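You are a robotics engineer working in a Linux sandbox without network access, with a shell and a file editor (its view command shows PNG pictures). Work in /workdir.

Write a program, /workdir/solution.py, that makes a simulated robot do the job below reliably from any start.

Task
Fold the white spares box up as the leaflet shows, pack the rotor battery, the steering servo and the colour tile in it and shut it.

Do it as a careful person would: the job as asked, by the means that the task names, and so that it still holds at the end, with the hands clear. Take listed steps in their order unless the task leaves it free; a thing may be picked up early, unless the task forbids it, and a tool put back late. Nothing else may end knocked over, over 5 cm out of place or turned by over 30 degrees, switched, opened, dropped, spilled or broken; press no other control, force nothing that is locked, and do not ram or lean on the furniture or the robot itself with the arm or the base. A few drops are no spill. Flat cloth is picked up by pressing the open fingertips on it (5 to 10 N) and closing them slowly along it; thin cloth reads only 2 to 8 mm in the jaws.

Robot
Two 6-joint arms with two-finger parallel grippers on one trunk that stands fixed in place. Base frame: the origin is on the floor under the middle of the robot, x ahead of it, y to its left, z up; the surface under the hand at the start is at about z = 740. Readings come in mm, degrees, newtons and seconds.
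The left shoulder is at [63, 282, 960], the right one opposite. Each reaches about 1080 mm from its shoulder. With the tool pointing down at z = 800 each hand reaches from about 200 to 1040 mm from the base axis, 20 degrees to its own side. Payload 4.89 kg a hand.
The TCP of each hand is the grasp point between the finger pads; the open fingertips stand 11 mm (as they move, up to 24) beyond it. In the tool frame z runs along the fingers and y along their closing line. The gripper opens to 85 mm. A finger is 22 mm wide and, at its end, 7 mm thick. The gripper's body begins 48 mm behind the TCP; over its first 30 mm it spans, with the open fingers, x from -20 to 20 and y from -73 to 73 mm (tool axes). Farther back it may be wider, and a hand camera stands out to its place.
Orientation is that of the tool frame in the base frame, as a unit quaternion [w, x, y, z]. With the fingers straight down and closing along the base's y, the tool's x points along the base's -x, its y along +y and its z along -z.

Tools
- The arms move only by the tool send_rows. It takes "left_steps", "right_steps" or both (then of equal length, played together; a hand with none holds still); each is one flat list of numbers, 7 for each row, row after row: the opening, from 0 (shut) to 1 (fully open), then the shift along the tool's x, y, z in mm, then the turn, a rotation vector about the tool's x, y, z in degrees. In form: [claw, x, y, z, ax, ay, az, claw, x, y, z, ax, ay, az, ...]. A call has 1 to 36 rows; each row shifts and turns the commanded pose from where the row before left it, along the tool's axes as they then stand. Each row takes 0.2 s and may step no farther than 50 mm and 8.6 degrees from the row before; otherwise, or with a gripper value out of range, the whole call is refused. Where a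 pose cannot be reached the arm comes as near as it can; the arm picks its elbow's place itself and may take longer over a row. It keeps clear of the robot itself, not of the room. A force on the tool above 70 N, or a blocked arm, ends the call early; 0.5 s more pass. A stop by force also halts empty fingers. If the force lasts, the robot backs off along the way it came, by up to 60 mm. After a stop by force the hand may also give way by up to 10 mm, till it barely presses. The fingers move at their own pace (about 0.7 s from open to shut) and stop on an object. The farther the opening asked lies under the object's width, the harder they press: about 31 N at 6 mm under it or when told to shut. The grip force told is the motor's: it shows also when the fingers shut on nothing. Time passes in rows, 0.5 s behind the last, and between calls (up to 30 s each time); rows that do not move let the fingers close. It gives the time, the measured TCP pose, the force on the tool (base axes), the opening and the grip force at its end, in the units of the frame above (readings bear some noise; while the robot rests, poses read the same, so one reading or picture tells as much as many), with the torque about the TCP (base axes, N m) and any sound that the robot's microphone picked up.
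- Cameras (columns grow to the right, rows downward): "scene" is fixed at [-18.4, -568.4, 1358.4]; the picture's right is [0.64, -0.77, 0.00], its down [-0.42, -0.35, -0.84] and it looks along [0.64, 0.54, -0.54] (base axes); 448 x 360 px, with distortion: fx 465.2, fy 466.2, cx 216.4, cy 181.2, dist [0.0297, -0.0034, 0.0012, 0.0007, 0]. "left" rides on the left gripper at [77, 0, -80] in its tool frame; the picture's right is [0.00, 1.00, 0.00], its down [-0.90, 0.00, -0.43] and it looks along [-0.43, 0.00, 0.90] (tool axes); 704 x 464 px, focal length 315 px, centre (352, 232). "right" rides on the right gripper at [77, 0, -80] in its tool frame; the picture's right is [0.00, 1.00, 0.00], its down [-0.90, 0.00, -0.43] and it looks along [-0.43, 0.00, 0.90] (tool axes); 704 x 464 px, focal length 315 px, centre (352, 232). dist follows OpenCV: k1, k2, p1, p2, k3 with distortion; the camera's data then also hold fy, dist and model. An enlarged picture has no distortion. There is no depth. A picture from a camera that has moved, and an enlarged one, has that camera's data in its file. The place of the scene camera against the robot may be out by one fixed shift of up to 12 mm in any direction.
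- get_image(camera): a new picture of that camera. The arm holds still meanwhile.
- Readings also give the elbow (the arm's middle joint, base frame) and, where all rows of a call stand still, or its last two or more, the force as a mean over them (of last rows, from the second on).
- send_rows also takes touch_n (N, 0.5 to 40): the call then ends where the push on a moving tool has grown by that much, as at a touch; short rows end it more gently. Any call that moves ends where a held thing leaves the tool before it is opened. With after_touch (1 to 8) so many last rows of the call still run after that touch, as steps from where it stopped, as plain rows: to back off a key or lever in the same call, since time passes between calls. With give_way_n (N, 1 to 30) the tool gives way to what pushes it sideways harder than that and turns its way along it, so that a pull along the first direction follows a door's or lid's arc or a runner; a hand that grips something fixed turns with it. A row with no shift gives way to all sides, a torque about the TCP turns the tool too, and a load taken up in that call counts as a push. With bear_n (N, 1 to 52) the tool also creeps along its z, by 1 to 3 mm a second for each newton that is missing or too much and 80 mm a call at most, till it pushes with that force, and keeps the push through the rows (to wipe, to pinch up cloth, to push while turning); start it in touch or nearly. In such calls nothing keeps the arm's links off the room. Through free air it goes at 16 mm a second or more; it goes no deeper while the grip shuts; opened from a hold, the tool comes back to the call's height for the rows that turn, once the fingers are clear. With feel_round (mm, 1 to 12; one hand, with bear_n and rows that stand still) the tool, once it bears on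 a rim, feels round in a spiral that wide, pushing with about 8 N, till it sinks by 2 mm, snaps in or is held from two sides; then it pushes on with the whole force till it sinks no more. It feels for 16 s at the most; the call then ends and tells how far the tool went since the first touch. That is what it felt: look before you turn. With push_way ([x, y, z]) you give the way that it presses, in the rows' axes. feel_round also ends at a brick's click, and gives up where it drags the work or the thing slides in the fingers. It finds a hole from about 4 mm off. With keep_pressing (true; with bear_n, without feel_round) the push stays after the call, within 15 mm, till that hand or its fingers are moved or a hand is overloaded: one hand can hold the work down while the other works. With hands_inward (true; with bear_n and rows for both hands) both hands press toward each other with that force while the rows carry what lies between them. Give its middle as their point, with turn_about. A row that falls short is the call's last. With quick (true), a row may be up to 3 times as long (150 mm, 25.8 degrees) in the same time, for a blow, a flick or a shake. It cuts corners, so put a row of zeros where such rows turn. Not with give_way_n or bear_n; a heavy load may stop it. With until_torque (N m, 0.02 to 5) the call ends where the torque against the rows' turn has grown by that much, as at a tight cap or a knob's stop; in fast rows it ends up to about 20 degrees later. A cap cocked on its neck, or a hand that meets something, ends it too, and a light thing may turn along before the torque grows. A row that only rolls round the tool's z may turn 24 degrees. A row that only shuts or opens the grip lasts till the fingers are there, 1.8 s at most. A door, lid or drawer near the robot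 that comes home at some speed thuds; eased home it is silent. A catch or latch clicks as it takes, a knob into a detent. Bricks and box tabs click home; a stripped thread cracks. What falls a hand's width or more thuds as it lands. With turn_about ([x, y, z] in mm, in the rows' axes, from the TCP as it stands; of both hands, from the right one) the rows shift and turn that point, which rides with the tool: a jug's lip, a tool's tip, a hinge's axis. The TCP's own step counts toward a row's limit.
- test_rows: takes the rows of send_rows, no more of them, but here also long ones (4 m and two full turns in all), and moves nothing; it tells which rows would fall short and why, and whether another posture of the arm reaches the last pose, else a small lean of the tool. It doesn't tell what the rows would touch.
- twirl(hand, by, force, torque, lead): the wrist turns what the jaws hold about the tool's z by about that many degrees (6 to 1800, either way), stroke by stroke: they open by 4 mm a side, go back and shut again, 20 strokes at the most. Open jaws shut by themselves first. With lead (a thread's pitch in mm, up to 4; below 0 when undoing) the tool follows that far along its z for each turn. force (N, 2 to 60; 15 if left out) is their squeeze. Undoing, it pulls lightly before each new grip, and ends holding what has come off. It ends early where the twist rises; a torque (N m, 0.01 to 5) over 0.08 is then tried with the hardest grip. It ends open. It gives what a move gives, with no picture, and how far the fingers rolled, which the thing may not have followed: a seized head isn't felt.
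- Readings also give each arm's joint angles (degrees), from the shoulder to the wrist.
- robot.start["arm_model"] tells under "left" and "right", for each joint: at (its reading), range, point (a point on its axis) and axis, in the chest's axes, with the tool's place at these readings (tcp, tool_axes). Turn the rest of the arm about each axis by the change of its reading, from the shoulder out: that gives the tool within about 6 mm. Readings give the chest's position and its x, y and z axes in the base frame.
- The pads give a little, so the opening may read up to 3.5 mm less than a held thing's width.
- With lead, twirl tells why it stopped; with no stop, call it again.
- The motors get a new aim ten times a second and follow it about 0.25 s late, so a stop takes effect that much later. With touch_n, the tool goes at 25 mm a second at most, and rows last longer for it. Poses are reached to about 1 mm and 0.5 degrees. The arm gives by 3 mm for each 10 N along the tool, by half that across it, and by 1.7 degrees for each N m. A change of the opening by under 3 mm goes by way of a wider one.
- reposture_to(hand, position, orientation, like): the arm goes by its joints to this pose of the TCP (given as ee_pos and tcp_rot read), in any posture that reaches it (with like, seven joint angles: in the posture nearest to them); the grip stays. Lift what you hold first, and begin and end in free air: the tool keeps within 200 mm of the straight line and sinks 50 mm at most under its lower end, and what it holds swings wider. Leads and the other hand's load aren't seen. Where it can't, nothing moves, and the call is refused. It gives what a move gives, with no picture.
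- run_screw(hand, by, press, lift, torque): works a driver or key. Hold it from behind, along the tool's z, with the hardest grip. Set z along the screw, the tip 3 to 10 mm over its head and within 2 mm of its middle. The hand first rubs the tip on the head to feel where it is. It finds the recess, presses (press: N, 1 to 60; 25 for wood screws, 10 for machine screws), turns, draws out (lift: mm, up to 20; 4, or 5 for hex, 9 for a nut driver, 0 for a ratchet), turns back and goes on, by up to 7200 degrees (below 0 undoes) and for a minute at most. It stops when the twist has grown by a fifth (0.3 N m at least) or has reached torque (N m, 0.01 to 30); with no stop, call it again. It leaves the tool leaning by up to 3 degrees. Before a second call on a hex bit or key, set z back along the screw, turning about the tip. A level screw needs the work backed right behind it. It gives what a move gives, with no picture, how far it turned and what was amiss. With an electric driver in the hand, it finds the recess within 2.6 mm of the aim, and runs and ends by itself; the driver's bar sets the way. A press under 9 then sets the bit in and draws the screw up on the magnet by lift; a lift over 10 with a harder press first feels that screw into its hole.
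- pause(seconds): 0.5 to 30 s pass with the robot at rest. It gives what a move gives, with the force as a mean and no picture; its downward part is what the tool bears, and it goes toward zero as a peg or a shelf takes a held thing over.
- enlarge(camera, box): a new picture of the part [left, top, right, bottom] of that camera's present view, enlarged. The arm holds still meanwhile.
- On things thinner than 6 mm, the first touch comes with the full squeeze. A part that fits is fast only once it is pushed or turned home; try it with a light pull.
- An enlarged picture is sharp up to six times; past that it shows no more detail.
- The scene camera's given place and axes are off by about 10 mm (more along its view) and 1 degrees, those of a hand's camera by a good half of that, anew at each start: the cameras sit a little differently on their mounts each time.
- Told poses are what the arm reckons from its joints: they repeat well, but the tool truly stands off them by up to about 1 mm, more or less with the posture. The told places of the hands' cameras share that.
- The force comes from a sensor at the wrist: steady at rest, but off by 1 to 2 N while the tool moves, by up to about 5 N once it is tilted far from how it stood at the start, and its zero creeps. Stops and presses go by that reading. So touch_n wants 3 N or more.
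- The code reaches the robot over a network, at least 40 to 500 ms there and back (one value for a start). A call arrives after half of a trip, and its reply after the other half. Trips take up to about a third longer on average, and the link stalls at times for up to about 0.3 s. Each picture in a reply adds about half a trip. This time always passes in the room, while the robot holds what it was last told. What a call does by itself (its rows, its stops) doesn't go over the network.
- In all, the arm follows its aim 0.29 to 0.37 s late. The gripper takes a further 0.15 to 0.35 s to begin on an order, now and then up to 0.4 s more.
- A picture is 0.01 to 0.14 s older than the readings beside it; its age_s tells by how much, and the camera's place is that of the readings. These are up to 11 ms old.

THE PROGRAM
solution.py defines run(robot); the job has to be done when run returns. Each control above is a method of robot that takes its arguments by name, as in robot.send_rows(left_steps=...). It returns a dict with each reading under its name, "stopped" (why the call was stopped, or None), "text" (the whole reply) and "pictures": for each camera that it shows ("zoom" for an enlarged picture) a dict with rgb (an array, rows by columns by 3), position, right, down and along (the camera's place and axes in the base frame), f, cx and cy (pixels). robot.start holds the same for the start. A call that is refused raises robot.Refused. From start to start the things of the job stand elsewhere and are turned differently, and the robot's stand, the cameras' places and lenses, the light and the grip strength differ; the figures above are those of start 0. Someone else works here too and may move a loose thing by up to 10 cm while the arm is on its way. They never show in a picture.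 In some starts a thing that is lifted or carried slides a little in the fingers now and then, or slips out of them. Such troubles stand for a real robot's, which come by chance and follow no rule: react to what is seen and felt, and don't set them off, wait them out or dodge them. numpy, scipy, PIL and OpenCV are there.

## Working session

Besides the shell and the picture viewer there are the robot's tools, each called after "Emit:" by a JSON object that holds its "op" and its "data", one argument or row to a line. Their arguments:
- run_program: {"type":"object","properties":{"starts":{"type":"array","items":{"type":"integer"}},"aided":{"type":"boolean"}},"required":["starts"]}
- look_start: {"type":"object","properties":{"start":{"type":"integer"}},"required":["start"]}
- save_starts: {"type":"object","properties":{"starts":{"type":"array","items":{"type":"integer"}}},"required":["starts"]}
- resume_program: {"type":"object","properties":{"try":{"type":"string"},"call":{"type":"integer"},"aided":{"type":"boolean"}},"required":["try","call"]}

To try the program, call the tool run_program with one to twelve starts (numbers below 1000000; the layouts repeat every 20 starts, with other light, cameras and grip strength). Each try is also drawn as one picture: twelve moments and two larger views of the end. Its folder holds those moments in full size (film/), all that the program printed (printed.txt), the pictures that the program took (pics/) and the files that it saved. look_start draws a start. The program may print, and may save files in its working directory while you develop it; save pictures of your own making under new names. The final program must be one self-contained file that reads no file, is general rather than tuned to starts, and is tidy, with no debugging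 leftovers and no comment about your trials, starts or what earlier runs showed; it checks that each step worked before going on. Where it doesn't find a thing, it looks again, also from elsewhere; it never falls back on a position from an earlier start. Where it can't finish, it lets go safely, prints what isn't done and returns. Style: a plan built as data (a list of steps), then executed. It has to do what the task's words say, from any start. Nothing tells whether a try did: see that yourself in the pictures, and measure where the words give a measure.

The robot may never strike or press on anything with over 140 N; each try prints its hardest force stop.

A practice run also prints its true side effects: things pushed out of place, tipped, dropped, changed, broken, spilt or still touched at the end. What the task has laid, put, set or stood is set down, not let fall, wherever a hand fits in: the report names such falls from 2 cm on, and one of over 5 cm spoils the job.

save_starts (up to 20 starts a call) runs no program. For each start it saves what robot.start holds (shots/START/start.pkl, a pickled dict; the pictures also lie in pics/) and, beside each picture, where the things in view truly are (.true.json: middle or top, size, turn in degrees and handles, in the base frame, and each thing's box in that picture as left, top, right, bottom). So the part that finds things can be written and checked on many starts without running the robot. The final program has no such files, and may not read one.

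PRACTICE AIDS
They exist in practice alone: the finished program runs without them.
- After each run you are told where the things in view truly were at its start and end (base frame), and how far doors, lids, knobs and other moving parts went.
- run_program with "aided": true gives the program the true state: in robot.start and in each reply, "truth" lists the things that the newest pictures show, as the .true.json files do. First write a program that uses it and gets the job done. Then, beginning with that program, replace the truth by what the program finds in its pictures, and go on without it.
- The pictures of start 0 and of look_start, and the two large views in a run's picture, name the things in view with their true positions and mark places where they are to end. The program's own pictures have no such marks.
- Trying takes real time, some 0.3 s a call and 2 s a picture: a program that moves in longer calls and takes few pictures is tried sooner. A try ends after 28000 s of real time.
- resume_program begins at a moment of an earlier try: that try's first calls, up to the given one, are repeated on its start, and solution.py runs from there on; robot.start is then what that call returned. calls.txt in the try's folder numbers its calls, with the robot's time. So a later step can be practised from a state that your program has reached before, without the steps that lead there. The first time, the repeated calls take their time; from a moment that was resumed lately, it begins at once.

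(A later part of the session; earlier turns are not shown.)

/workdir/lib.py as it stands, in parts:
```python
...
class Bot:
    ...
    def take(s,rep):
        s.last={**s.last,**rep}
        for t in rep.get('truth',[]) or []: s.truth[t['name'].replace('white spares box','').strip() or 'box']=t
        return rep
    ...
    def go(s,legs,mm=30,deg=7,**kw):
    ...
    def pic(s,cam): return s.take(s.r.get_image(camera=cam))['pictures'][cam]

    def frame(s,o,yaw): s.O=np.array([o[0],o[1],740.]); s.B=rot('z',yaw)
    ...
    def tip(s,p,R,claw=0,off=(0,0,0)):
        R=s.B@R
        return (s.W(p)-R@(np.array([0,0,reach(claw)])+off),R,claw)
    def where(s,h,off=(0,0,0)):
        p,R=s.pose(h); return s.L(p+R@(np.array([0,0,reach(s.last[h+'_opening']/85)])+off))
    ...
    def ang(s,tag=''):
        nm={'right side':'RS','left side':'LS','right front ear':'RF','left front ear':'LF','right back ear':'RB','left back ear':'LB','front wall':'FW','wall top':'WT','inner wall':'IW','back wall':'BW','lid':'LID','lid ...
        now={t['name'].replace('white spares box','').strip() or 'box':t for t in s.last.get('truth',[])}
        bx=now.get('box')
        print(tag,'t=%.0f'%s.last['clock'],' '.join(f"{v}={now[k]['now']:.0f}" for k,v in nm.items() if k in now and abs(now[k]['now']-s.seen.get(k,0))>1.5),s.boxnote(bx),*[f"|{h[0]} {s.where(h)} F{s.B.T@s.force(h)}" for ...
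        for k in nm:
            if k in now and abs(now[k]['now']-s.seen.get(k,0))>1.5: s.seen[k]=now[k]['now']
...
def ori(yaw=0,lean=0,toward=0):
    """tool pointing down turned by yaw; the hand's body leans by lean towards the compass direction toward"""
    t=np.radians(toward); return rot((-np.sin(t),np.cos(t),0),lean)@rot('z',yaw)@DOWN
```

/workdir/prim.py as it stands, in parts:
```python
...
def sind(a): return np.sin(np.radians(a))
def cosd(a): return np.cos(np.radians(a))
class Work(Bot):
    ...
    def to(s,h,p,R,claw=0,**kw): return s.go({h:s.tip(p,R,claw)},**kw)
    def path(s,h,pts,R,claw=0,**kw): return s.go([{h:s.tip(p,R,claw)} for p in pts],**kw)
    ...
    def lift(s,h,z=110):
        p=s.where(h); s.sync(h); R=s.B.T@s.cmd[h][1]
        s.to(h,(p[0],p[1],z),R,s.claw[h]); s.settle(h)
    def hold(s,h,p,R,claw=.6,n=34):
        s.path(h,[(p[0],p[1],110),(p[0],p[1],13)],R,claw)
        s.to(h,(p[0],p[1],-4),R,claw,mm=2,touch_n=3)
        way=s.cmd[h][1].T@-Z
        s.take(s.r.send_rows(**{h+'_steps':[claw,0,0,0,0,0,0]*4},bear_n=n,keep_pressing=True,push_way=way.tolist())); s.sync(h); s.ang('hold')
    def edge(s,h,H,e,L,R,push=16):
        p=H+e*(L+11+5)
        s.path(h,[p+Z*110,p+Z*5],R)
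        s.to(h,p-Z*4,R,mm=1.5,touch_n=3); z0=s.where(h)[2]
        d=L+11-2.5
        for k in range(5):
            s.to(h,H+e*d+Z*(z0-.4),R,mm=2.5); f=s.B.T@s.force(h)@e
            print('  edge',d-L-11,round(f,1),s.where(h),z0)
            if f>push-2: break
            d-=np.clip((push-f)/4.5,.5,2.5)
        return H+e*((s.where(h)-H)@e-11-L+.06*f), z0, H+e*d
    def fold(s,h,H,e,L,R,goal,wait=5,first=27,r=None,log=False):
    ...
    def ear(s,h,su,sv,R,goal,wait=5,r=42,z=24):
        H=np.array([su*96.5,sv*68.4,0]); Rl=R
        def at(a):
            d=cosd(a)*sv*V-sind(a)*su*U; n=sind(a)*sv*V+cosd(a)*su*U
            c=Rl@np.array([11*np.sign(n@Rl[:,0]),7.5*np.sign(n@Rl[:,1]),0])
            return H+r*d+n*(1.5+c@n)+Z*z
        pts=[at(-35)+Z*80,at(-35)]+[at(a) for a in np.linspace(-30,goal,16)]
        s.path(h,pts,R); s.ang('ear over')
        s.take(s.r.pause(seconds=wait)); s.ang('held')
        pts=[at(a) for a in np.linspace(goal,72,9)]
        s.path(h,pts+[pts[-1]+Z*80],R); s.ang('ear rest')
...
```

```bash
cd /workdir && grep -v "  edge" runs/011_start3/printed.txt | cut -c1-170; tail -22 runs/011_start3/solution.py; grep -h "over\|held\|rest" runs/00[89]_start3/printed.txt runs/010_start3/printed.txt | cut -c1-130 | head -40
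```

```text
hold t=9  box[0.  0.4 1. ]-179,0 |l [ 1.  30.1  6.5] F[-5.3  0.1 33.1] |r [-160.4  -25.   119.5] F[ 0.1  0.5 -0.3] 
   f t=17  box[1.  0.4 1. ]-179,0 |l [ 1.6 30.1  6.4] F[-4.2  0.1 34.4] |r [-153.6  -25.3   -0.1] F[-12.7   0.2   0.6] 
   f t=18 RS=3 box[1.  0.4 1. ]-179,0 |l [ 1.6 30.1  6.4] F[-3.8 -0.1 34.5] |r [-153.2  -25.2    2.3] F[-10.8   1.4  -0.9] 
   f t=19 RS=6 box[1.  0.4 1. ]-179,0 |l [ 1.6 30.   6.4] F[-3.7 -0.2 34.8] |r [-153.   -25.2    4.9] F[-10.2   0.8  -1.2] 
   f t=20 RS=9 box[1.  0.4 1. ]-179,0 |l [ 1.7 30.   6.4] F[-3.6 -0.1 34.6] |r [-152.5  -25.7    6.6] F[-11.    1.4  -1.6] 
   f t=21 RS=11 box[1.  0.4 1. ]-179,0 |l [ 1.7 30.   6.4] F[-3.5 -0.4 34.4] |r [-152.1  -25.7    8.8] F[-10.8   1.3  -1.9] 
   f t=22 RS=14 box[2.  0.4 1. ]-179,0 |l [ 1.9 30.   6.4] F[-3.5 -0.7 34.5] |r [-151.4  -26.1   10.8] F[-11.8   0.9  -2.1] 
   f t=23 RS=16 box[2.  0.4 1. ]-179,0 |l [ 1.9 30.   6.4] F[-3.  -0.6 34.3] |r [-150.8  -25.8   12.7] F[-12.6  -1.1  -1.5] 
   f t=24 RS=19 box[2.  0.4 1. ]-179,0 |l [ 1.9 30.   6.4] F[-2.9 -0.5 34.3] |r [-149.9  -25.9   15.4] F[-12.8  -1.6  -0.9] 
second t=26 RS=3 box[2.  0.4 1. ]-179,0 |l [ 2.  30.   6.4] F[-3.3 -0.6 34.8] |r [-159.8  -25.4   -0. ] F[-0.3  0.   0.1] 
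over t=31 RS=137 RF=-5 RB=-5 box[2.  0.4 1. ]-179,0 |l [ 2.  30.   6.4] F[-3.2 -0.5 34.8] |r [-80.3 -25.   25.7] F[-4.  -0.7  7.6] 
held t=37 RS=138 RF=-8 RB=-8 box[2.  0.4 1. ]-179,0 |l [ 2.  30.   6.4] F[-3.2 -0.4 34.4] |r [-79.8 -25.   25.3] F[-2.9  0.   7.1] 
rest t=40 RS=80 RF=-1 RB=-1 box[2.  0.4 1. ]-179,0 |l [ 2.1 30.   6.4] F[-3.3 -0.2 34.9] |r [-127.8  -25.4  104.6] F[-0.1  0.2 -0.2] 
first t=54 RS=80 LS=23 RF=-1 RB=-1 box[1.  0.4 1. ]-179,0 |l [ 1.6 29.8  6.4] F[-4.9 -0.5 35.6] |r [151.6 -26.8  18.1] F[13.6 -2.3  0.6] 
second t=56 RS=80 LS=6 RF=-1 RB=-1 box[1.  0.4 1. ]-179,0 |l [ 1.5 29.8  6.4] F[-4.2 -0.7 34.5] |r [161.7 -25.3  -0.2] F[-0.2  0.1  0.3] 
over t=61 RS=80 LS=136 RF=-1 LF=-3 RB=-1 LB=-3 box[1.  0.4 1. ]-179,0 |l [ 1.4 29.8  6.4] F[-4.3 -0.6 34.8] |r [ 83.8 -25.4  26.4] F[3.3 0.2 5.9] 
held t=67 RS=80 LS=137 RF=-1 LF=-6 RB=-1 LB=-6 box[1.  0.4 1. ]-179,0 |l [ 1.4 29.8  6.4] F[-4.5 -0.7 34.8] |r [ 83.4 -25.4  25.9] F[2.1 0.4 5.5] 
rest t=70 RS=80 LS=80 RF=-1 LF=-1 RB=-1 LB=-1 box[1.  0.4 1. ]-179,0 |l [ 1.5 29.8  6.4] F[-4.  -0.6 34.3] |r [129.7 -25.7 104.9] F[-0.1  0.6 -0.1] 
ear over t=76 RS=80 LS=75 RF=-1 LF=-1 RB=-1 LB=154 box[1.  0.4 1. ]-179,0 |l [ 1.5 29.8  6.4] F[-4.3 -0.4 35.3] |r [ 71.2 -33.2  23.2] F[-0.6  0.1  0.1] 
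held t=82 RS=80 LS=75 RF=-1 LF=-1 RB=-1 LB=154 box[1.  0.4 1. ]-179,0 |l [ 1.5 29.8  6.4] F[-4.5 -0.4 35. ] |r [ 71.3 -33.3  23.1] F[-0.5 -0.3  0. ] 
ear rest t=85 RS=80 LS=74 RF=-1 LF=-1 RB=-1 LB=91 box[1.  0.4 1. ]-179,0 |l [ 1.6 29.8  6.4] F[-4.  -0.7 35.1] |r [ 61.1 -93.2 103.2] F[-0.2  0.  -0.1] 
ear over t=92 RS=73 LS=74 RF=-1 LF=-1 RB=154 LB=91 box[1.  0.4 1. ]-179,0 |l [ 1.6 29.8  6.4] F[-4.1 -0.6 34.9] |r [-69.8 -33.7  24.9] F[ 0.3 -0.2  0. ] 
held t=97 RS=73 LS=74 RF=-1 LF=-1 RB=153 LB=91 box[1.  0.4 1. ]-179,0 |l [ 1.6 29.8  6.4] F[-4.2 -0.5 34.9] |r [-69.8 -33.6  24.9] F[ 0.6 -0.3 -0.2] 
ear rest t=100 RS=73 LS=74 RF=-1 LF=-1 RB=90 LB=91 box[1.  0.4 1. ]-179,0 |l [ 1.6 29.8  6.4] F[-3.7 -0.7 34.3] |r [-60.  -93.  104.6] F[-0.2 -0.2 -0.4] 
hold t=111 RS=73 LS=74 RF=-1 LF=-1 RB=90 LB=91 box[1.  0.4 1. ]-179,0 |l [128.2 129.8 119.4] F[-0.9 -0.9 -0.8] |r [ -0.3 -24.7   6.3] F[-5.2 -2.2 32.5] 
ear over t=117 RS=73 LS=75 RF=-1 LF=153 RB=90 LB=91 box[1.  0.4 1. ]-179,0 |l [70.3 32.2 24.5] F[-1.3 -0.3  0.2] |r [ -0.2 -24.6   6.3] F[-4.8 -2.2 34.1] 
held t=122 RS=73 LS=75 RF=-1 LF=153 RB=90 LB=91 box[2.  0.4 1. ]-179,0 |l [70.4 32.3 24.5] F[-1.4 -0.4  0. ] |r [ -0.2 -24.6   6.3] F[-4.7 -1.8 33.9] 
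ear rest t=125 RS=73 LS=75 RF=-1 LF=90 RB=90 LB=91 box[2.  0.4 1. ]-179,0 |l [ 60.   92.7 104.1] F[-0.7 -0.7 -0.6] |r [ -0.2 -24.6   6.3] F[-4.7 -1.8 33.8] 
ear over t=131 RS=75 LS=75 RF=155 LF=90 RB=90 LB=91 box[2.  0.4 1. ]-179,0 |l [-69.8  32.7  24.6] F[ 0.1 -0.3  0.1] |r [  0.4 -24.4   6.1] F[-4.9 -2.  33.6] 
held t=137 RS=75 LS=75 RF=155 LF=90 RB=90 LB=91 box[2.  0.4 1. ]-179,0 |l [-69.8  32.6  24.4] F[ 0.1 -0.2 -0.4] |r [  0.4 -24.4   6. ] F[-4.8 -1.7 33.4] 
ear rest t=140 RS=75 LS=75 RF=91 LF=90 RB=90 LB=91 box[2.  0.4 1. ]-179,0 |l [-60.2  92.4 104.7] F[-0.6 -1.  -0.8] |r [  0.5 -24.4   6. ] F[-4.4 -1.8 33.5] 
end t=140 RS=75 LS=75 RF=91 LF=90 RB=90 LB=91 box[2.  0.4 1. ]-179,0 |l [-60.2  92.4 104.7] F[-0.6 -1.  -0.8] |r [  0.5 -24.4   6. ] F[-4.4 -1.8 33.5] 
254.68794560432434
    import time; t0=time.time()
    b=Work(robot); b.frame((553,43.6),0.7)
    Rh=ori(-90,22,90); Rf=ori(0)
    b.go({'right':b.tip((-160,-25,120),Rf),'left':b.tip((0,30,120),Rh,.6)})
    b.pic('scene')
    b.hold('left',(0,30),Rh)
    b.fold('right',(-96.5,-25,0),-U,45.5,Rf,146,log=True)
    if b.truth['right side']['now']<60: return
    b.path('right',[(-130,-130,120),(160,-130,120)],Rf)
    b.fold('right',(96.5,-25,0),U,45.5,Rf,146)
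    if b.truth['left side']['now']<60: return
    Re=ori(0,12,-90)
    b.ear('right',1,-1,Re,162)
    b.ear('right',-1,-1,Re,162)
    b.lift('left')
    Rh=ori(90,22,-90); Re=ori(0,12,90)
    b.go({'left':b.tip((130,130,120),Re),'right':b.tip((0,-25,120),Rh,.6)})
    b.hold('right',(0,-25),Rh)
    b.ear('left',1,1,Re,162)
    b.ear('left',-1,1,Re,162)
    b.pic('scene'); b.ang('end')
    print(time.time()-t0)
over t=24 RS=1 (array([0. , 0.4, 1. ]), -179.0, 0) |l [-82.2  20.7  24. ] F[-0.3  0.1  0.3] |r [  0.3 -39.6   7.7] F[-3.7 -1.2 23.
held t=33 RS=1 (array([0. , 0.4, 1. ]), -179.0, 0) |l [-82.4  20.8  23.9] F[-0.1  0.1  0.2] |r [  0.4 -39.6   7.7] F[-3.6 -1.  23.
rest t=36 RS=1 (array([0. , 0.4, 1. ]), -179.0, 0) |l [-130.7   20.4  105.5] F[ 0.   0.  -0.1] |r [  0.4 -39.6   7.8] F[-3.8 -1.  
over t=56 RS=1 LS=137 LF=-4 LB=-4 (array([0. , 0.4, 1. ]), -179.0, 0) |l [81.  20.2 27.1] F[4.7 0.3 6. ] |r [ -0.  -39.3   7.7] F[
held t=64 RS=1 LS=138 LF=-8 LB=-8 (array([0. , 0.4, 1. ]), -179.0, 0) |l [80.5 20.2 26.6] F[3.7 0.2 5.6] |r [ -0.  -39.3   7.7] F[
rest t=68 RS=1 LS=82 LF=-1 LB=-1 (array([0. , 0.4, 1. ]), -179.0, 0) |l [127.5  19.9 105. ] F[ 0.2  0.3 -0.4] |r [  0.1 -39.3   7.
ear over t=74 RS=1 LS=78 LF=150 LB=-1 (array([0. , 0.4, 1. ]), -179.0, 0) |l [65.5 36.7 23.5] F[-0.7  0.5  0.3] |r [  0.1 -39.3   
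held t=82 RS=1 LS=78 LF=150 LB=-1 (array([0. , 0.4, 1. ]), -179.0, 0) |l [65.5 36.6 23.5] F[-0.9  0.6  0.2] |r [  0.2 -39.3   7.7]
ear rest t=86 RS=1 LS=78 LF=89 LB=-1 (array([0. , 0.4, 1. ]), -179.0, 0) |l [ 60.3  92.9 103.3] F[-0.  -0.4 -0.3] |r [  0.2 -39.3 
ear over t=92 RS=1 LS=78 LF=89 LB=-1 (array([0. , 0.4, 1. ]), -179.0, 0) |l [-66.   36.7  23.8] F[0.1 0.2 0. ] |r [  0.3 -39.3   7
held t=101 RS=1 LS=78 LF=89 LB=-1 (array([0. , 0.4, 1. ]), -179.0, 0) |l [-66.   36.7  23.8] F[ 0.3 -0.1 -0.1] |r [  0.3 -39.3   7
ear rest t=104 RS=1 LS=78 LF=89 LB=-1 (array([0. , 0.4, 1. ]), -179.0, 0) |l [-61.   93.3 103.8] F[-0.2 -0.3 -0.3] |r [  0.3 -39.3
over t=25  (array([2. , 0.4, 1. ]), -179.0, 0) |l [ 1.6 30.   6.7] F[-2.  -0.9 22.9] |r [-79.2 -25.6  22.7] F[-0.1  0.1  0.2] 
held t=31  (array([2. , 0.4, 1. ]), -179.0, 0) |l [ 1.5 30.   6.7] F[-1.9 -0.7 22.9] |r [-79.3 -25.6  22.7] F[-0.3  0.2  0.3] 
rest t=34  (array([2. , 0.4, 1. ]), -179.0, 0) |l [ 1.4 30.   6.7] F[-2.1 -0.9 23. ] |r [-128.1  -25.7  104.9] F[-0.1  0.2 -0.5] 
over t=55 LS=137 LF=-4 LB=-4 (array([1. , 0.4, 1. ]), -179.0, 0) |l [ 1.4 29.8  6.7] F[-3.   0.2 23.6] |r [ 84.1 -24.4  25.8] F[4.
held t=61 LS=138 LF=-6 LB=-6 (array([1. , 0.4, 1. ]), -179.0, 0) |l [ 1.4 29.8  6.7] F[-3.4  0.  23.2] |r [ 83.8 -24.4  25.4] F[ 3
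rest t=64 LS=80 LF=-1 LB=-1 (array([1. , 0.4, 1. ]), -179.0, 0) |l [ 1.5 29.8  6.7] F[-3.4 -0.4 23.2] |r [130.  -24.7 104.4] F[-0.
ear over t=70 LS=77 LF=-1 LB=150 (array([1. , 0.4, 1. ]), -179.0, 0) |l [ 1.5 29.8  6.7] F[-3.3 -0.2 23.4] |r [ 67.8 -34.6  23.3] 
held t=75 LS=76 LF=-1 LB=149 (array([1. , 0.4, 1. ]), -179.0, 0) |l [ 1.5 29.8  6.7] F[-3.2  0.  23.7] |r [ 67.4 -34.7  23.7] F[-0
ear rest t=78 LS=76 LF=-1 LB=87 (array([1. , 0.4, 1. ]), -179.0, 0) |l [ 1.5 29.8  6.7] F[-3.2  0.  23.6] |r [ 60.4 -92.7 103.1] F
ear over t=84 LS=76 LF=-1 LB=87 (array([1. , 0.4, 1. ]), -179.0, 0) |l [ 1.5 29.8  6.7] F[-3.2 -0.4 23.4] |r [-67.1 -35.1  23.9] F
held t=90 LS=76 LF=-1 LB=87 (array([1. , 0.4, 1. ]), -179.0, 0) |l [ 1.5 29.8  6.7] F[-3.7 -0.4 23.4] |r [-67.  -35.2  23.9] F[-0.
ear rest t=94 LS=76 LF=-1 LB=87 (array([1. , 0.4, 1. ]), -179.0, 0) |l [ 1.5 29.8  6.7] F[-3.2 -0.2 23.6] |r [-59.5 -92.2 103.7] F
ear over t=110 LS=77 LF=148 LB=87 (array([2. , 0.4, 1. ]), -179.0, 0) |l [66.2 34.5 24.6] F[-1.2  0.  -0.5] |r [ -0.5 -24.9   6. ]
held t=116 LS=77 LF=148 LB=87 (array([2. , 0.4, 1. ]), -179.0, 0) |l [66.2 34.7 24.5] F[-0.7 -0.2 -0.3] |r [ -0.4 -24.7   6. ] F[-
ear rest t=119 LS=77 LF=87 LB=87 (array([2. , 0.4, 1. ]), -179.0, 0) |l [ 59.3  92.4 104.8] F[-0.3 -0.4 -0.9] |r [ -0.4 -24.7   5.
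ear over t=125 LS=77 LF=87 LB=87 (array([2. , 0.4, 1. ]), -179.0, 0) |l [-68.2  34.2  25.3] F[-0.1 -0.6  0.1] |r [ -0.3 -24.8   5.
held t=130 LS=77 LF=87 LB=87 (array([2. , 0.4, 1. ]), -179.0, 0) |l [-68.4  34.1  25.5] F[-0.3 -0.1 -0.1] |r [ -0.3 -24.8   5.9] F
ear rest t=134 LS=77 LF=87 LB=87 (array([2. , 0.4, 1. ]), -179.0, 0) |l [-60.6  92.2 104.2] F[-0.7 -0.7 -0.2] |r [ -0.3 -24.8   5.
```

```bash
cd /workdir && cat >> prim.py <<'EOF'
    def raise_front(s,h):
        R=ori(-90); e=V; L=97
        H,z0,P=s.edge(h,np.array([0,71.5,0]),e,L,R,push=14); H=H+Z*z0
        pre=(H+e*(L+11)-P)@e
        D=lambda a: cosd(a)*V+sind(a)*Z
        def chain(fw,th,r): return H+Z*1.5+50.5*D(fw)+r*D(fw+th)+1.5*D(fw+th-90)
        pts=[chain(np.interp(t,[0,10,25],[0,4,7]),t,46.5-pre)+11*V-Z*.4 for t in np.linspace(0,56,13)[1:]]
        s.path(h,pts,R); s.ang('   f')
        s.path(h,[pts[-1]+e*26,H+e*(L+11+5)+Z*8,H+e*(L+11+5)+Z*.5],R,mm=10); s.ang('second')
        pts=[]
        for fw,th in((0,15),(3,25),(7,33),(13,37),(20,39),(28,40),(36,40),(43,40),(50,40)):
            p=chain(fw,th,46.5)+11*V-Z*11; p[2]=max(p[2],z0+.5); pts.append(p)
        s.path(h,pts,R); s.ang('   s')
        pts=[chain(fw,40,r)+11*V for fw,r in((60,33),(70,30),(80,28),(88,27))]
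        s.path(h,pts,R); s.ang('   t')
        s.take(s.r.pause(seconds=2))
        s.path(h,pts[::-1][1:]+[(0,150,85),(0,175,90)],R); s.ang('rest')
    def roll3(s,h):
        D=lambda a: cosd(a)*V+sind(a)*Z
        H=np.array([0,71.5,1.5])
        def leg(fw,th,o=48,r=27,lean=0):
            d=fw+th; R=ori(0,lean,90); k=np.interp(d+lean,[172,188],[6,0])
            c=H+47.1*D(fw)+6.8*D(fw+min(th-10,105))+(r+k)*D(d)+1.5*D(d-90)
            return {h:s.tip(c+D(-lean)*(k+o/2),R,o/85)}
        s.go({h:s.tip((0,190,90),ori(0,15,90),48/85)})
        s.go([leg(25,20,48,22,15),leg(40,22,48,22,15)]); s.ang('at')
        for grp in(((50,26,48,22,10),(60,30,48,22,5),(70,34,48,22),(80,37,48,23),(88,42,48,24)),((90,55,48,25),(90,68)),((90,80),(90,92)),((90,105),),((90,120,44),),((90,135,36),),((90,150,26),),((90,165,17),),((90,180,10),)):
            s.go([leg(*g) for g in grp],mm=6); s.ang(f'r{grp[-1][:2]} o{s.last[h+"_opening"]} g{s.last[h+"_grip_force"]}')
        R=ori(0)
        s.to(h,(0,68.1,21.6),R,0); s.ang('squeeze'); print('      ',s.last[h+'_opening'],s.last[h+'_grip_force'])
        s.to(h,(0,68.1,16),R,0,mm=1); s.ang('down')
        s.to(h,(0,68.1,16),R,.8); s.ang('opened')
        s.to(h,(0,68,120),R,.8); s.ang('up')
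EOF
sed -i "s/            print('  edge',d-L-11,round(f,1),s.where(h),z0)\n//" prim.py
python3 - <<'EOF'
t=open('/workdir/prim.py').read()
t=t.replace("            print('  edge',d-L-11,round(f,1),s.where(h),z0)\n","")
t=t.replace("        return H+e*((s.where(h)-H)@e-11-L+.06*f)","        print('  edge',k,round(d-L-11,1),round(f,1),s.where(h),round(z0,1))\n        return H+e*((s.where(h)-H)@e-11-L+.06*f)")
open('/workdir/prim.py','w').write(t)
EOF
cat > e.py <<'EOF'
def run(robot):
    b=Work(robot); b.frame((553,43.6),0.7); b.show=['right']
    Rh=ori(-90,22,90); Rf=ori(0)
    b.go({'right':b.tip((-160,-25,120),Rf),'left':b.tip((0,30,120),Rh,.6)})
    b.pic('scene')
    b.hold('left',(0,30),Rh)
    b.fold('right',(-96.5,-25,0),-U,45.5,Rf,172,first=34)
    if b.truth['right side']['now']<60: return
    b.path('right',[(-130,-130,120),(160,-130,120)],Rf)
    b.fold('right',(96.5,-25,0),U,45.5,Rf,172,first=34)
    if b.truth['left side']['now']<60: return
    b.frame((554.5,43.6),0.8)
    Re=ori(0,12,-90)
    b.ear('right',1,-1,Re,146,wait=3)
    b.ear('right',-1,-1,Re,146,wait=3)
    b.lift('left'); b.show=['left']
    Rh=ori(90,22,-90); Re=ori(0,12,90)
    b.go({'left':b.tip((130,130,120),Re),'right':b.tip((0,-25,120),Rh,.6)})
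    b.hold('right',(0,-25),Rh)
    b.ear('left',1,1,Re,146,wait=3)
    b.ear('left',-1,1,Re,146,wait=3)
    b.go({'left':b.tip((0,185,120),ori(-90))}); b.pic('left')
    b.raise_front('left')
    if b.truth['front wall']['now']<30: return
    b.roll3('left')
    b.pic('left')
EOF
cat lib.py prim.py e.py > solution.py
```

```text
(no output)
```

Emit:
{"op": "run_program", "data": {
  "starts": [3],
  "aided": true
}}

```text
start 3: the program ran to its end; ended at 181 s after 70 calls; force stops 0; side effects: fs box is still touched; picture: runs/016_start3/film.png
truly, at the start (base frame, mm): white spares box middle [553.0, 44.0, 741.0], turned -179.0 degrees; rotor battery middle [646.0, 292.0, 750.0], turned 35.0 degrees; white spares box inside top [553.0, 42.0, 743.0], turned -179.0 degrees; steering servo middle [459.0, 267.0, 750.0], turned 69.0 degrees; colour tile middle [447.0, -289.0, 749.0], turned 167.0 degrees; white spares box left lid wing middle [665.0, -143.0, 741.0], turned to 0.0 degrees (shut 90.0, open 0.0); white spares box lid flap middle [556.0, -227.0, 741.0], turned to 0.0 degrees (shut 90.0, open 0.0); white spares box lid middle [555.0, -142.0, 741.0], turned to -0.0 degrees (shut 90.0, open 0.0); white spares box left back ear middle [674.0, -50.0, 741.0], turned to 0.0 degrees (shut 90.0, open 0.0); white spares box inner wall middle [551.0, 192.0, 741.0], turned to 0.0 degrees (shut 90.0, open 0.0); white spares box wall top middle [551.0, 166.0, 741.0], turned to -0.0 degrees (shut 90.0, open 0.0); white spares box back wall middle [554.0, -52.0, 741.0], turned to -0.0 degrees (shut 90.0, open 0.0); white spares box front wall middle [552.0, 139.0, 741.0], turned to -0.0 degrees (shut 90.0, open 0.0); white spares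 box right lid wing middle [445.0, -146.0, 741.0], turned to 0.0 degrees (shut 90.0, open 0.0); white spares box right front ear middle [432.0, 140.0, 741.0], turned to -0.0 degrees (shut 90.0, open 0.0); white spares box left front ear middle [672.0, 142.0, 741.0], turned to -0.0 degrees (shut 90.0, open 0.0)
truly, at the end (base frame, mm): white spares box middle [556.0, 44.0, 741.0], turned -179.0 degrees; rotor battery middle [646.0, 292.0, 750.0], turned 35.0 degrees; white spares box inside top [556.0, 42.0, 743.0], turned -179.0 degrees; steering servo middle [459.0, 267.0, 750.0], turned 69.0 degrees; colour tile middle [447.0, -289.0, 749.0], turned 167.0 degrees; white spares box back wall middle [557.0, -51.0, 741.0], turned to 0.2 degrees (shut 90.0, open 0.0); white spares box right back ear middle [480.0, -29.0, 771.0], turned to 81.3 degrees (shut 90.0, open 0.0); white spares box left back ear middle [634.0, -27.0, 771.0], turned to 82.5 degrees (shut 90.0, open 0.0); white spares box inner wall middle [555.0, 152.0, 782.0], turned to 1.5 degrees (shut 90.0, open 0.0); white spares box right side middle [454.0, 43.0, 764.0], turned to 74.7 degrees (shut 90.0, open 0.0); white spares box left side middle [659.0, 45.0, 764.0], turned to 75.9 degrees (shut 90.0, open 0.0); white spares box front wall middle [555.0, 139.0, 747.0], turned to 14.3 degrees (shut 90.0, open 0.0); white spares box wall top middle [555.0, 160.0, 757.0], turned to 92.0 degrees (shut 90.0, open 0.0); white spares box lid middle [558.0, -141.0, 742.0], turned to -0.2 degrees (shut 90.0, open 0.0); white spares box right front ear middle [445.0, 139.0, 762.0], turned to -16.7 degrees (shut 90.0, open 0.0); white spares box left front ear middle [667.0, 141.0, 762.0], turned to -18.4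 degrees (shut 90.0, open 0.0)
truly, parts that move: white spares box left lid wing turns from 90 (shut) to 0 (open) degrees: 0 at the start, 0 to 0 on the way, -0 at the end; white spares box lid flap turns from 90 (shut) to 0 (open) degrees: 0 at the start, 0 to 0 on the way, 0 at the end; white spares box lid turns from 90 (shut) to 0 (open) degrees: -0 at the start, -0.2 to -0 on the way, -0.2 at the end; white spares box left back ear turns from 90 (shut) to 0 (open) degrees: 0 at the start, -73.2 to 145.4 on the way, 82.5 at the end; white spares box inner wall turns from 90 (shut) to 0 (open) degrees: 0 at the start, 0 to 14.9 on the way, 1.5 at the end; white spares box wall top turns from 90 (shut) to 0 (open) degrees: -0 at the start, -0 to 158.2 on the way, 92 at the end; white spares box back wall turns from 90 (shut) to 0 (open) degrees: -0 at the start, -0 to 0.3 on the way, 0.2 at the end; white spares box front wall turns from 90 (shut) to 0 (open) degrees: -0 at the start, -0 to 66.8 on the way, 14.3 at the end
25.2  20.9] F[ 3.4 -2.4 24.8] 
held t=62 LS=159 LF=-73 LB=-73  |r [ 76.4 -25.1  14.4] F[-1.8 -1.5 13.6] 
rest t=67 LS=92 LF=-39 LB=-39  |r [131.1 -25.2 104.7] F[-0.1  0.4 -0.2] 
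ear over t=72 LS=88 LB=145 box[  -0.5    0.4    1.  -179.     0. ] |r [ 61.8 -41.6  24. ] F[-0.4 -0.3 -0.1] 
held t=75   |r [ 61.8 -41.6  24.2] F[-0.6  0.4 -0.1] 
ear rest t=78 LS=85 LB=83  |r [ 60.9 -92.6 104.4] F[ 0.   0.5 -0.7] 
ear over t=84 RS=90 RB=143  |r [-60.2 -42.2  25. ] F[ 0.2 -0.4  0.2] 
held t=88   |r [-60.2 -42.1  25. ] F[ 0.3 -0.4  0.1] 
ear rest t=91 RS=86 RB=82  |r [-59.8 -92.7 104.6] F[ 0.   0.2 -0.2] 
hold t=102   |l [127.3 130.3 118.7] F[-0.3 -0.5 -0.4] 
ear over t=107 LS=75 LF=-17  |l [60.3 42.5 24.2] F[-0.6 -0.4 -0.2] 
held t=111   |l [60.2 42.6 24.1] F[-1.  -0.6 -0.6] 
ear rest t=115   |l [ 60.2  92.4 104.1] F[-0.6 -0.1 -0.5] 
ear over t=121 RS=73 RF=-15  |l [-60.7  41.7  24.4] F[-0.5 -0.5  0. ] 
held t=124   |l [-60.8  41.8  24.4] F[-0.4 -0.2 -0.1] 
ear rest t=128  box[   1.5    0.4    1.  -179.     0. ] |l [-60.8  92.4 104.4] F[-0.5 -0.5 -0.5] 
  edge 2 -3.5 14.9 [  0.6 180.9   0.3] 0.3
   f t=141 WT=46 IW=15  |l [  0.2 157.   43.9] F[0.4 6.3 3.1] 
second t=143 WT=19 IW=0  |l [  0.4 187.3   1.2] F[-0.1 -0.3  0.4] 
   s t=146 FW=40 WT=42 IW=10  |l [ -0.  119.6  76.3] F[ 0.5  2.9 -0.1] 
   t t=147 FW=64 WT=63 IW=11  |l [-0.5 71.6 74.8] F[-1.3  3.2  1.5] 
rest t=152 FW=33 WT=33 IW=1  |l [  0.4 175.1  90.4] F[-0.5 -0.5 -0.3] 
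at t=157 FW=39  |l [ -0.2 155.3  53.5] F[-0.6 -0.2 -1.7] 
r(88, 42) o48.7 g0.1 t=161 FW=64 WT=60 IW=8  |l [ 0.2 81.9 79. ] F[-1.1  2.2  0.6] 
r(90, 68) o49.9 g0.1 t=162 FW=67 WT=71  |l [-0.3 65.7 67.6] F[0.7 1.9 1.6] 
r(90, 92) o49.7 g0.1 t=164 WT=95  |l [-0.2 61.7 51.5] F[-1.2  0.4  2.2] 
r(90, 105) o49.9 g1.6 t=165 FW=62 WT=106  |l [ 0.  63.3 45.7] F[-0.1  2.5  8.1] 
r(90, 120) o48.0 g9.0 t=167 FW=55 WT=117 IW=1  |l [ 0.1 67.1 41.4] F[-2.6 11.4 16.3] 
r(90, 135) o36.7 g0.9 t=169 FW=37 WT=140 IW=6  |l [-0.3 63.6 30.5] F[0.8 2.2 4.6] 
r(90, 150) o25.9 g1.1 t=170 FW=34 WT=148  |l [-0.2 63.6 25.8] F[-0.7  1.2  4. ] 
r(90, 165) o17.3 g0.2 t=172 RF=-17 FW=30 WT=153  |l [-0.3 65.4 22.3] F[ 0.6 -0.7  2.8] 
r(90, 180) o10.3 g0.0 t=174 FW=28  |l [ 0.1 68.8 20.9] F[-0.9 -0.7  3.1] 
squeeze t=175 FW=30  |l [-0.5 68.7 22.1] F[-0.1 -0.3  1.7] 
       0.0 19.1
down t=177 WT=158  |l [-0.  68.8 17.5] F[ 0.8 -0.2  2.9] 
opened t=179 FW=0 WT=133 IW=3  |l [ 0.2 68.8 17.4] F[1.1 0.3 1.7] 
up t=180 FW=14 WT=92 IW=2  |l [ -0.2  68.6 120.4] F[-0.1 -0.5 -0.3]
```

```bash
cd /workdir && head -36 runs/016_start3/printed.txt | cut -c1-150
```

```text
hold t=9  box[   0.     0.4    1.  -179.     0. ] |r [-160.4  -25.   119.5] F[ 0.1  0.5 -0.3] 
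  edge 1 -3.8 15.3 [-154.3  -24.8   -0.2] -0.0
first t=18 RS=26  |r [-148.2  -26.    20.8] F[-13.7   0.1   1.4] 
second t=20 RS=7  |r [-160.6  -25.4   -0. ] F[-0.2  0.1 -0.2] 
over t=26 RS=151 RF=-38 RB=-38 box[   2.     0.4    1.  -179.     0. ] |r [-75.5 -24.7  19.1] F[-10.7  -4.2  27. ] 
held t=31 RS=160 RF=-75 RB=-75  |r [-72.9 -24.6  14.1] F[-2.2 -1.2 14.6] 
rest t=36 RS=93 RF=-41 RB=-41  |r [-127.8  -25.4  104.6] F[-0.5  0.4  0.1] 
  edge 1 -3.3 14.2 [155.8 -26.1   0.7] -0.4
first t=49 LS=29  |r [150.  -26.3  22.3] F[12.1 -0.1  1.3] 
second t=51 LS=9  |r [162.3 -25.3  -0.1] F[-0.4  0.2  0.5] 
over t=57 LS=147 LF=-26 LB=-26  |r [ 79.9 -25.2  20.9] F[ 3.4 -2.4 24.8] 
held t=62 LS=159 LF=-73 LB=-73  |r [ 76.4 -25.1  14.4] F[-1.8 -1.5 13.6] 
rest t=67 LS=92 LF=-39 LB=-39  |r [131.1 -25.2 104.7] F[-0.1  0.4 -0.2] 
ear over t=72 LS=88 LB=145 box[  -0.5    0.4    1.  -179.     0. ] |r [ 61.8 -41.6  24. ] F[-0.4 -0.3 -0.1] 
held t=75   |r [ 61.8 -41.6  24.2] F[-0.6  0.4 -0.1] 
ear rest t=78 LS=85 LB=83  |r [ 60.9 -92.6 104.4] F[ 0.   0.5 -0.7] 
ear over t=84 RS=90 RB=143  |r [-60.2 -42.2  25. ] F[ 0.2 -0.4  0.2] 
held t=88   |r [-60.2 -42.1  25. ] F[ 0.3 -0.4  0.1] 
ear rest t=91 RS=86 RB=82  |r [-59.8 -92.7 104.6] F[ 0.   0.2 -0.2] 
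hold t=102   |l [127.3 130.3 118.7] F[-0.3 -0.5 -0.4] 
ear over t=107 LS=75 LF=-17  |l [60.3 42.5 24.2] F[-0.6 -0.4 -0.2] 
held t=111   |l [60.2 42.6 24.1] F[-1.  -0.6 -0.6] 
ear rest t=115   |l [ 60.2  92.4 104.1] F[-0.6 -0.1 -0.5] 
ear over t=121 RS=73 RF=-15  |l [-60.7  41.7  24.4] F[-0.5 -0.5  0. ] 
held t=124   |l [-60.8  41.8  24.4] F[-0.4 -0.2 -0.1] 
ear rest t=128  box[   1.5    0.4    1.  -179.     0. ] |l [-60.8  92.4 104.4] F[-0.5 -0.5 -0.5] 
  edge 2 -3.5 14.9 [  0.6 180.9   0.3] 0.3
   f t=141 WT=46 IW=15  |l [  0.2 157.   43.9] F[0.4 6.3 3.1] 
second t=143 WT=19 IW=0  |l [  0.4 187.3   1.2] F[-0.1 -0.3  0.4] 
   s t=146 FW=40 WT=42 IW=10  |l [ -0.  119.6  76.3] F[ 0.5  2.9 -0.1] 
   t t=147 FW=64 WT=63 IW=11  |l [-0.5 71.6 74.8] F[-1.3  3.2  1.5] 
rest t=152 FW=33 WT=33 IW=1  |l [  0.4 175.1  90.4] F[-0.5 -0.5 -0.3] 
at t=157 FW=39  |l [ -0.2 155.3  53.5] F[-0.6 -0.2 -1.7] 
r(88, 42) o48.7 g0.1 t=161 FW=64 WT=60 IW=8  |l [ 0.2 81.9 79. ] F[-1.1  2.2  0.6] 
r(90, 68) o49.9 g0.1 t=162 FW=67 WT=71  |l [-0.3 65.7 67.6] F[0.7 1.9 1.6] 
r(90, 92) o49.7 g0.1 t=164 WT=95  |l [-0.2 61.7 51.5] F[-1.2  0.4  2.2] 
```

```bash
cd /workdir && grep -n " 10[0-3]\.\| 9[89]\." runs/016_start3/calls.txt; sed -i 's/pts=\[at(-35)+Z\*80,at(-35)\]+\[at(a) for a in np.linspace(-30,goal,16)\]/pts=[at(-70)+Z*80,at(-70)]+[at(a) for a in np.linspace(-60,goal,18)]/' prim.py && cat > e.py <<'EOF'
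def run(robot):
    b=Work(robot); b.frame((555,43.6),0.8); b.claw={'left':0,'right':.6}; b.show=['left']
    Re=ori(0,12,90); b.pic('scene')
    b.ear('left',1,1,Re,144,wait=3)
    b.ear('left',-1,1,Re,144,wait=3)
    b.go({'left':b.tip((0,185,120),ori(-90))}); b.pic('left')
    b.raise_front('left')
    if b.truth['front wall']['now']<30: return
    b.roll3('left')
    b.pic('left')
EOF
cat lib.py prim.py e.py > solution.py
```

```text
33:33 98.2 s send_rows
34:34 100.0 s send_rows
35:35 102.2 s send_rows
```

Emit:
{"op": "resume_program", "data": {
  "try": "016_start3",
  "call": 35,
  "aided": true
}}

```text
start 3: the program ran to its end; ended at 180 s after 35 calls; force stops 0; side effects: fs box is still touched; picture: runs/017_start3/film.png
truly, at the start (base frame, mm): white spares box middle [553.0, 44.0, 741.0], turned -179.0 degrees; rotor battery middle [646.0, 292.0, 750.0], turned 35.0 degrees; white spares box inside top [553.0, 42.0, 743.0], turned -179.0 degrees; steering servo middle [459.0, 267.0, 750.0], turned 69.0 degrees; colour tile middle [447.0, -289.0, 749.0], turned 167.0 degrees; white spares box left lid wing middle [665.0, -143.0, 741.0], turned to 0.0 degrees (shut 90.0, open 0.0); white spares box lid flap middle [556.0, -227.0, 741.0], turned to 0.0 degrees (shut 90.0, open 0.0); white spares box lid middle [555.0, -142.0, 741.0], turned to -0.0 degrees (shut 90.0, open 0.0); white spares box left back ear middle [674.0, -50.0, 741.0], turned to 0.0 degrees (shut 90.0, open 0.0); white spares box inner wall middle [551.0, 192.0, 741.0], turned to 0.0 degrees (shut 90.0, open 0.0); white spares box wall top middle [551.0, 166.0, 741.0], turned to -0.0 degrees (shut 90.0, open 0.0); white spares box back wall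 middle [554.0, -52.0, 741.0], turned to -0.0 degrees (shut 90.0, open 0.0); white spares box front wall middle [552.0, 139.0, 741.0], turned to -0.0 degrees (shut 90.0, open 0.0); white spares box right lid wing middle [445.0, -146.0, 741.0], turned to 0.0 degrees (shut 90.0, open 0.0); white spares box right front ear middle [432.0, 140.0, 741.0], turned to -0.0 degrees (shut 90.0, open 0.0); white spares box left front ear middle [672.0, 142.0, 741.0], turned to -0.0 degrees (shut 90.0, open 0.0)
truly, at the end (base frame, mm): white spares box middle [556.0, 44.0, 741.0], turned -179.0 degrees; rotor battery middle [646.0, 292.0, 750.0], turned 35.0 degrees; white spares box inside top [556.0, 43.0, 743.0], turned -179.0 degrees; steering servo middle [459.0, 267.0, 750.0], turned 69.0 degrees; colour tile middle [447.0, -289.0, 749.0], turned 167.0 degrees; white spares box back wall middle [557.0, -51.0, 741.0], turned to 0.2 degrees (shut 90.0, open 0.0); white spares box inner wall middle [555.0, 126.0, 799.0], turned to 34.3 degrees (shut 90.0, open 0.0); white spares box right back ear middle [487.0, -29.0, 765.0], turned to 81.4 degrees (shut 90.0, open 0.0); white spares box left back ear middle [627.0, -26.0, 765.0], turned to 82.6 degrees (shut 90.0, open 0.0); white spares box right side middle [460.0, 43.0, 765.0], turned to 90.2 degrees (shut 90.0, open 0.0); white spares box wall top middle [555.0, 145.0, 781.0], turned to 56.3 degrees (shut 90.0, open 0.0); white spares box left side middle [652.0, 46.0, 765.0], turned to 90.2 degrees (shut 90.0, open 0.0); white spares box front wall middle [555.0, 131.0, 760.0], turned to 50.1 degrees (shut 90.0, open 0.0); white spares box right front ear middle [488.0, 113.0, 765.0], turned to 87.4 degrees (shut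 90.0, open 0.0); white spares box left front ear middle [622.0, 115.0, 765.0], turned to 87.4 degrees (shut 90.0, open 0.0); white spares box lid middle [558.0, -141.0, 742.0], turned to -0.1 degrees (shut 90.0, open 0.0)
truly, parts that move: white spares box left lid wing turns from 90 (shut) to 0 (open) degrees: 0 at the start, 0 to 0 on the way, -0 at the end; white spares box lid flap turns from 90 (shut) to 0 (open) degrees: 0 at the start, 0 to 0 on the way, 0 at the end; white spares box lid turns from 90 (shut) to 0 (open) degrees: -0 at the start, -0.1 to -0 on the way, -0.1 at the end; white spares box left back ear turns from 90 (shut) to 0 (open) degrees: 0 at the start, -73.2 to 145.4 on the way, 82.6 at the end; white spares box inner wall turns from 90 (shut) to 0 (open) degrees: 0 at the start, -0.9 to 63.5 on the way, 34.3 at the end; white spares box wall top turns from 90 (shut) to 0 (open) degrees: -0 at the start, -0 to 97.9 on the way, 56.3 at the end; white spares box back wall turns from 90 (shut) to 0 (open) degrees: -0 at the start, -0 to 0.2 on the way, 0.2 at the end; white spares box front wall turns from 90 (shut) to 0 (open) degrees: -0 at the start, -0 to 90.6 on the way, 50.1 at the end
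ear over t=108 RS=86 LS=89 RF=-41 LF=141 RB=82 LB=83 box[   0.     0.4    1.  -179.     0. ] |l [59.2 43.2 24.2] F[-1.5  0.2 -0.1] 
held t=111   |l [59.1 43.2 24.2] F[-1.1  0.  -0.1] 
ear rest t=116 LS=86 LF=80  |l [ 60.3  92.7 103.8] F[-0.3 -0.5 -0.4] 
ear over t=122 RS=90 RF=141  |l [-59.2  43.8  24.1] F[-0.1  0.3  0.4] 
held t=125   |l [-59.3  43.4  23.6] F[ 0.2  0.1 -0.1] 
ear rest t=128 RS=87 RF=80  |l [-60.2  92.9 104.2] F[-0.4 -0.8 -0.8] 
  edge 1 -3.0 12.2 [  0.3 181.2   0.4] 0.3
   f t=141 WT=45 IW=15  |l [  0.2 157.2  44.6] F[0.5 6.4 3.7] 
second t=143 WT=18 IW=-1  |l [ -0.6 187.1   0.9] F[-0.2 -0.4  0.3] 
   s t=146 FW=40 WT=43 IW=10  |l [ -0.8 119.3  76.4] F[-1.6  2.7  0.3] 
   t t=147 RS=84 LS=84 RF=86 LF=85 FW=65 WT=61  |l [-0.7 71.4 76.1] F[0.5 1.9 2.7] 
rest t=152 RF=80 LF=80 FW=33 WT=32 IW=1  |l [ -0.7 174.7  90.2] F[-0.4 -0.4 -0.4] 
at t=156 FW=39  |l [ -1.  155.3  53. ] F[-0.9  0.  -1.1] 
r(88, 42) o47.5 g0.2 t=161 RF=88 LF=88 FW=82 WT=46 IW=5  |l [-0.3 81.9 78.9] F[-0.9  1.6  0.2] 
r(90, 68) o47.5 g0.4 t=162 RF=96 LF=96 FW=91 WT=56 IW=8  |l [-0.3 65.5 68. ] F[0.3 0.7 3.1] 
r(90, 92) o48.5 g0.4 t=164 RS=87 LS=87 RF=98 WT=78 IW=10  |l [-0.3 61.1 51.9] F[ 0.9 -1.3  4.1] 
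r(90, 105) o48.0 g0.6 t=165 RS=89 LS=89 RF=94 LF=94 WT=90  |l [-0.1 61.4 44.2] F[ 0.4 -0.8  3.7] 
r(90, 120) o44.9 g1.2 t=167 RF=91 LF=91 FW=88 WT=98 IW=17  |l [-0.  61.9 37.3] F[ 0.9 -0.8  6.9] 
r(90, 135) o36.5 g1.3 t=168 IW=31  |l [-0.  62.  31.2] F[ 0.7 -1.7  6.5] 
r(90, 150) o27.6 g3.1 t=170 IW=44  |l [-0.3 61.6 26.1] F[ 0.9 -4.9  3.8] 
r(90, 165) o18.7 g4.7 t=172 IW=61  |l [-0.2 64.2 23.7] F[ 0.1 -2.9  6.5] 
r(90, 180) o18.5 g21.3 t=173 IW=63  |l [-0.2 64.3 23.6] F[ 1.1 -9.3  6.9] 
squeeze t=174 WT=96  |l [-0.2 64.4 23.6] F[  1.1 -10.6   2.6] 
       18.5 20.7
down t=176   |l [-0.3 64.2 23.5] F[-1.9 -9.2 15.9] 
opened t=178 WT=86 IW=49  |l [-0.5 67.8 16.5] F[-0.3 -2.   0.9] 
up t=179 RF=87 LF=87 FW=50 WT=56 IW=34  |l [ -1.   68.6 120.7] F[-0.3 -0.2 -0.3]
```

```bash
cd /workdir && grep " 17[1-4]\." runs/017_start3/calls.txt; cat > e.py <<'EOF'
def run(robot):
    b=Work(robot); b.frame((555,43.6),0.8); b.claw={'left':0,'right':.6}; b.show=['left','right']
    h='left'; R=ori(0); b.cmd[h]=b.tip((0,68.1,21.6),R,0)[:2]
    b.pic('right'); b.pic('left'); b.ang('jam')
    for z in (23.5,25,26.5,28,29.5,27,24,21,18,15):
        b.to(h,(0,68.1,z),R,0,mm=1); b.ang(f'z{z} o{b.last[h+"_opening"]}')
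        if z in(29.5,15): b.pic('right'); b.pic('left')
    print(b.last['text'][-300:])
    b.to(h,(0,68.1,17),R,.6); b.ang('opened')
    b.to(h,(0,68,120),R,.6); b.ang('up'); b.pic('right')
EOF
cat lib.py prim.py e.py > solution.py
```

```text
64 171.7 s send_rows
65 173.4 s send_rows
66 174.3 s send_rows
```

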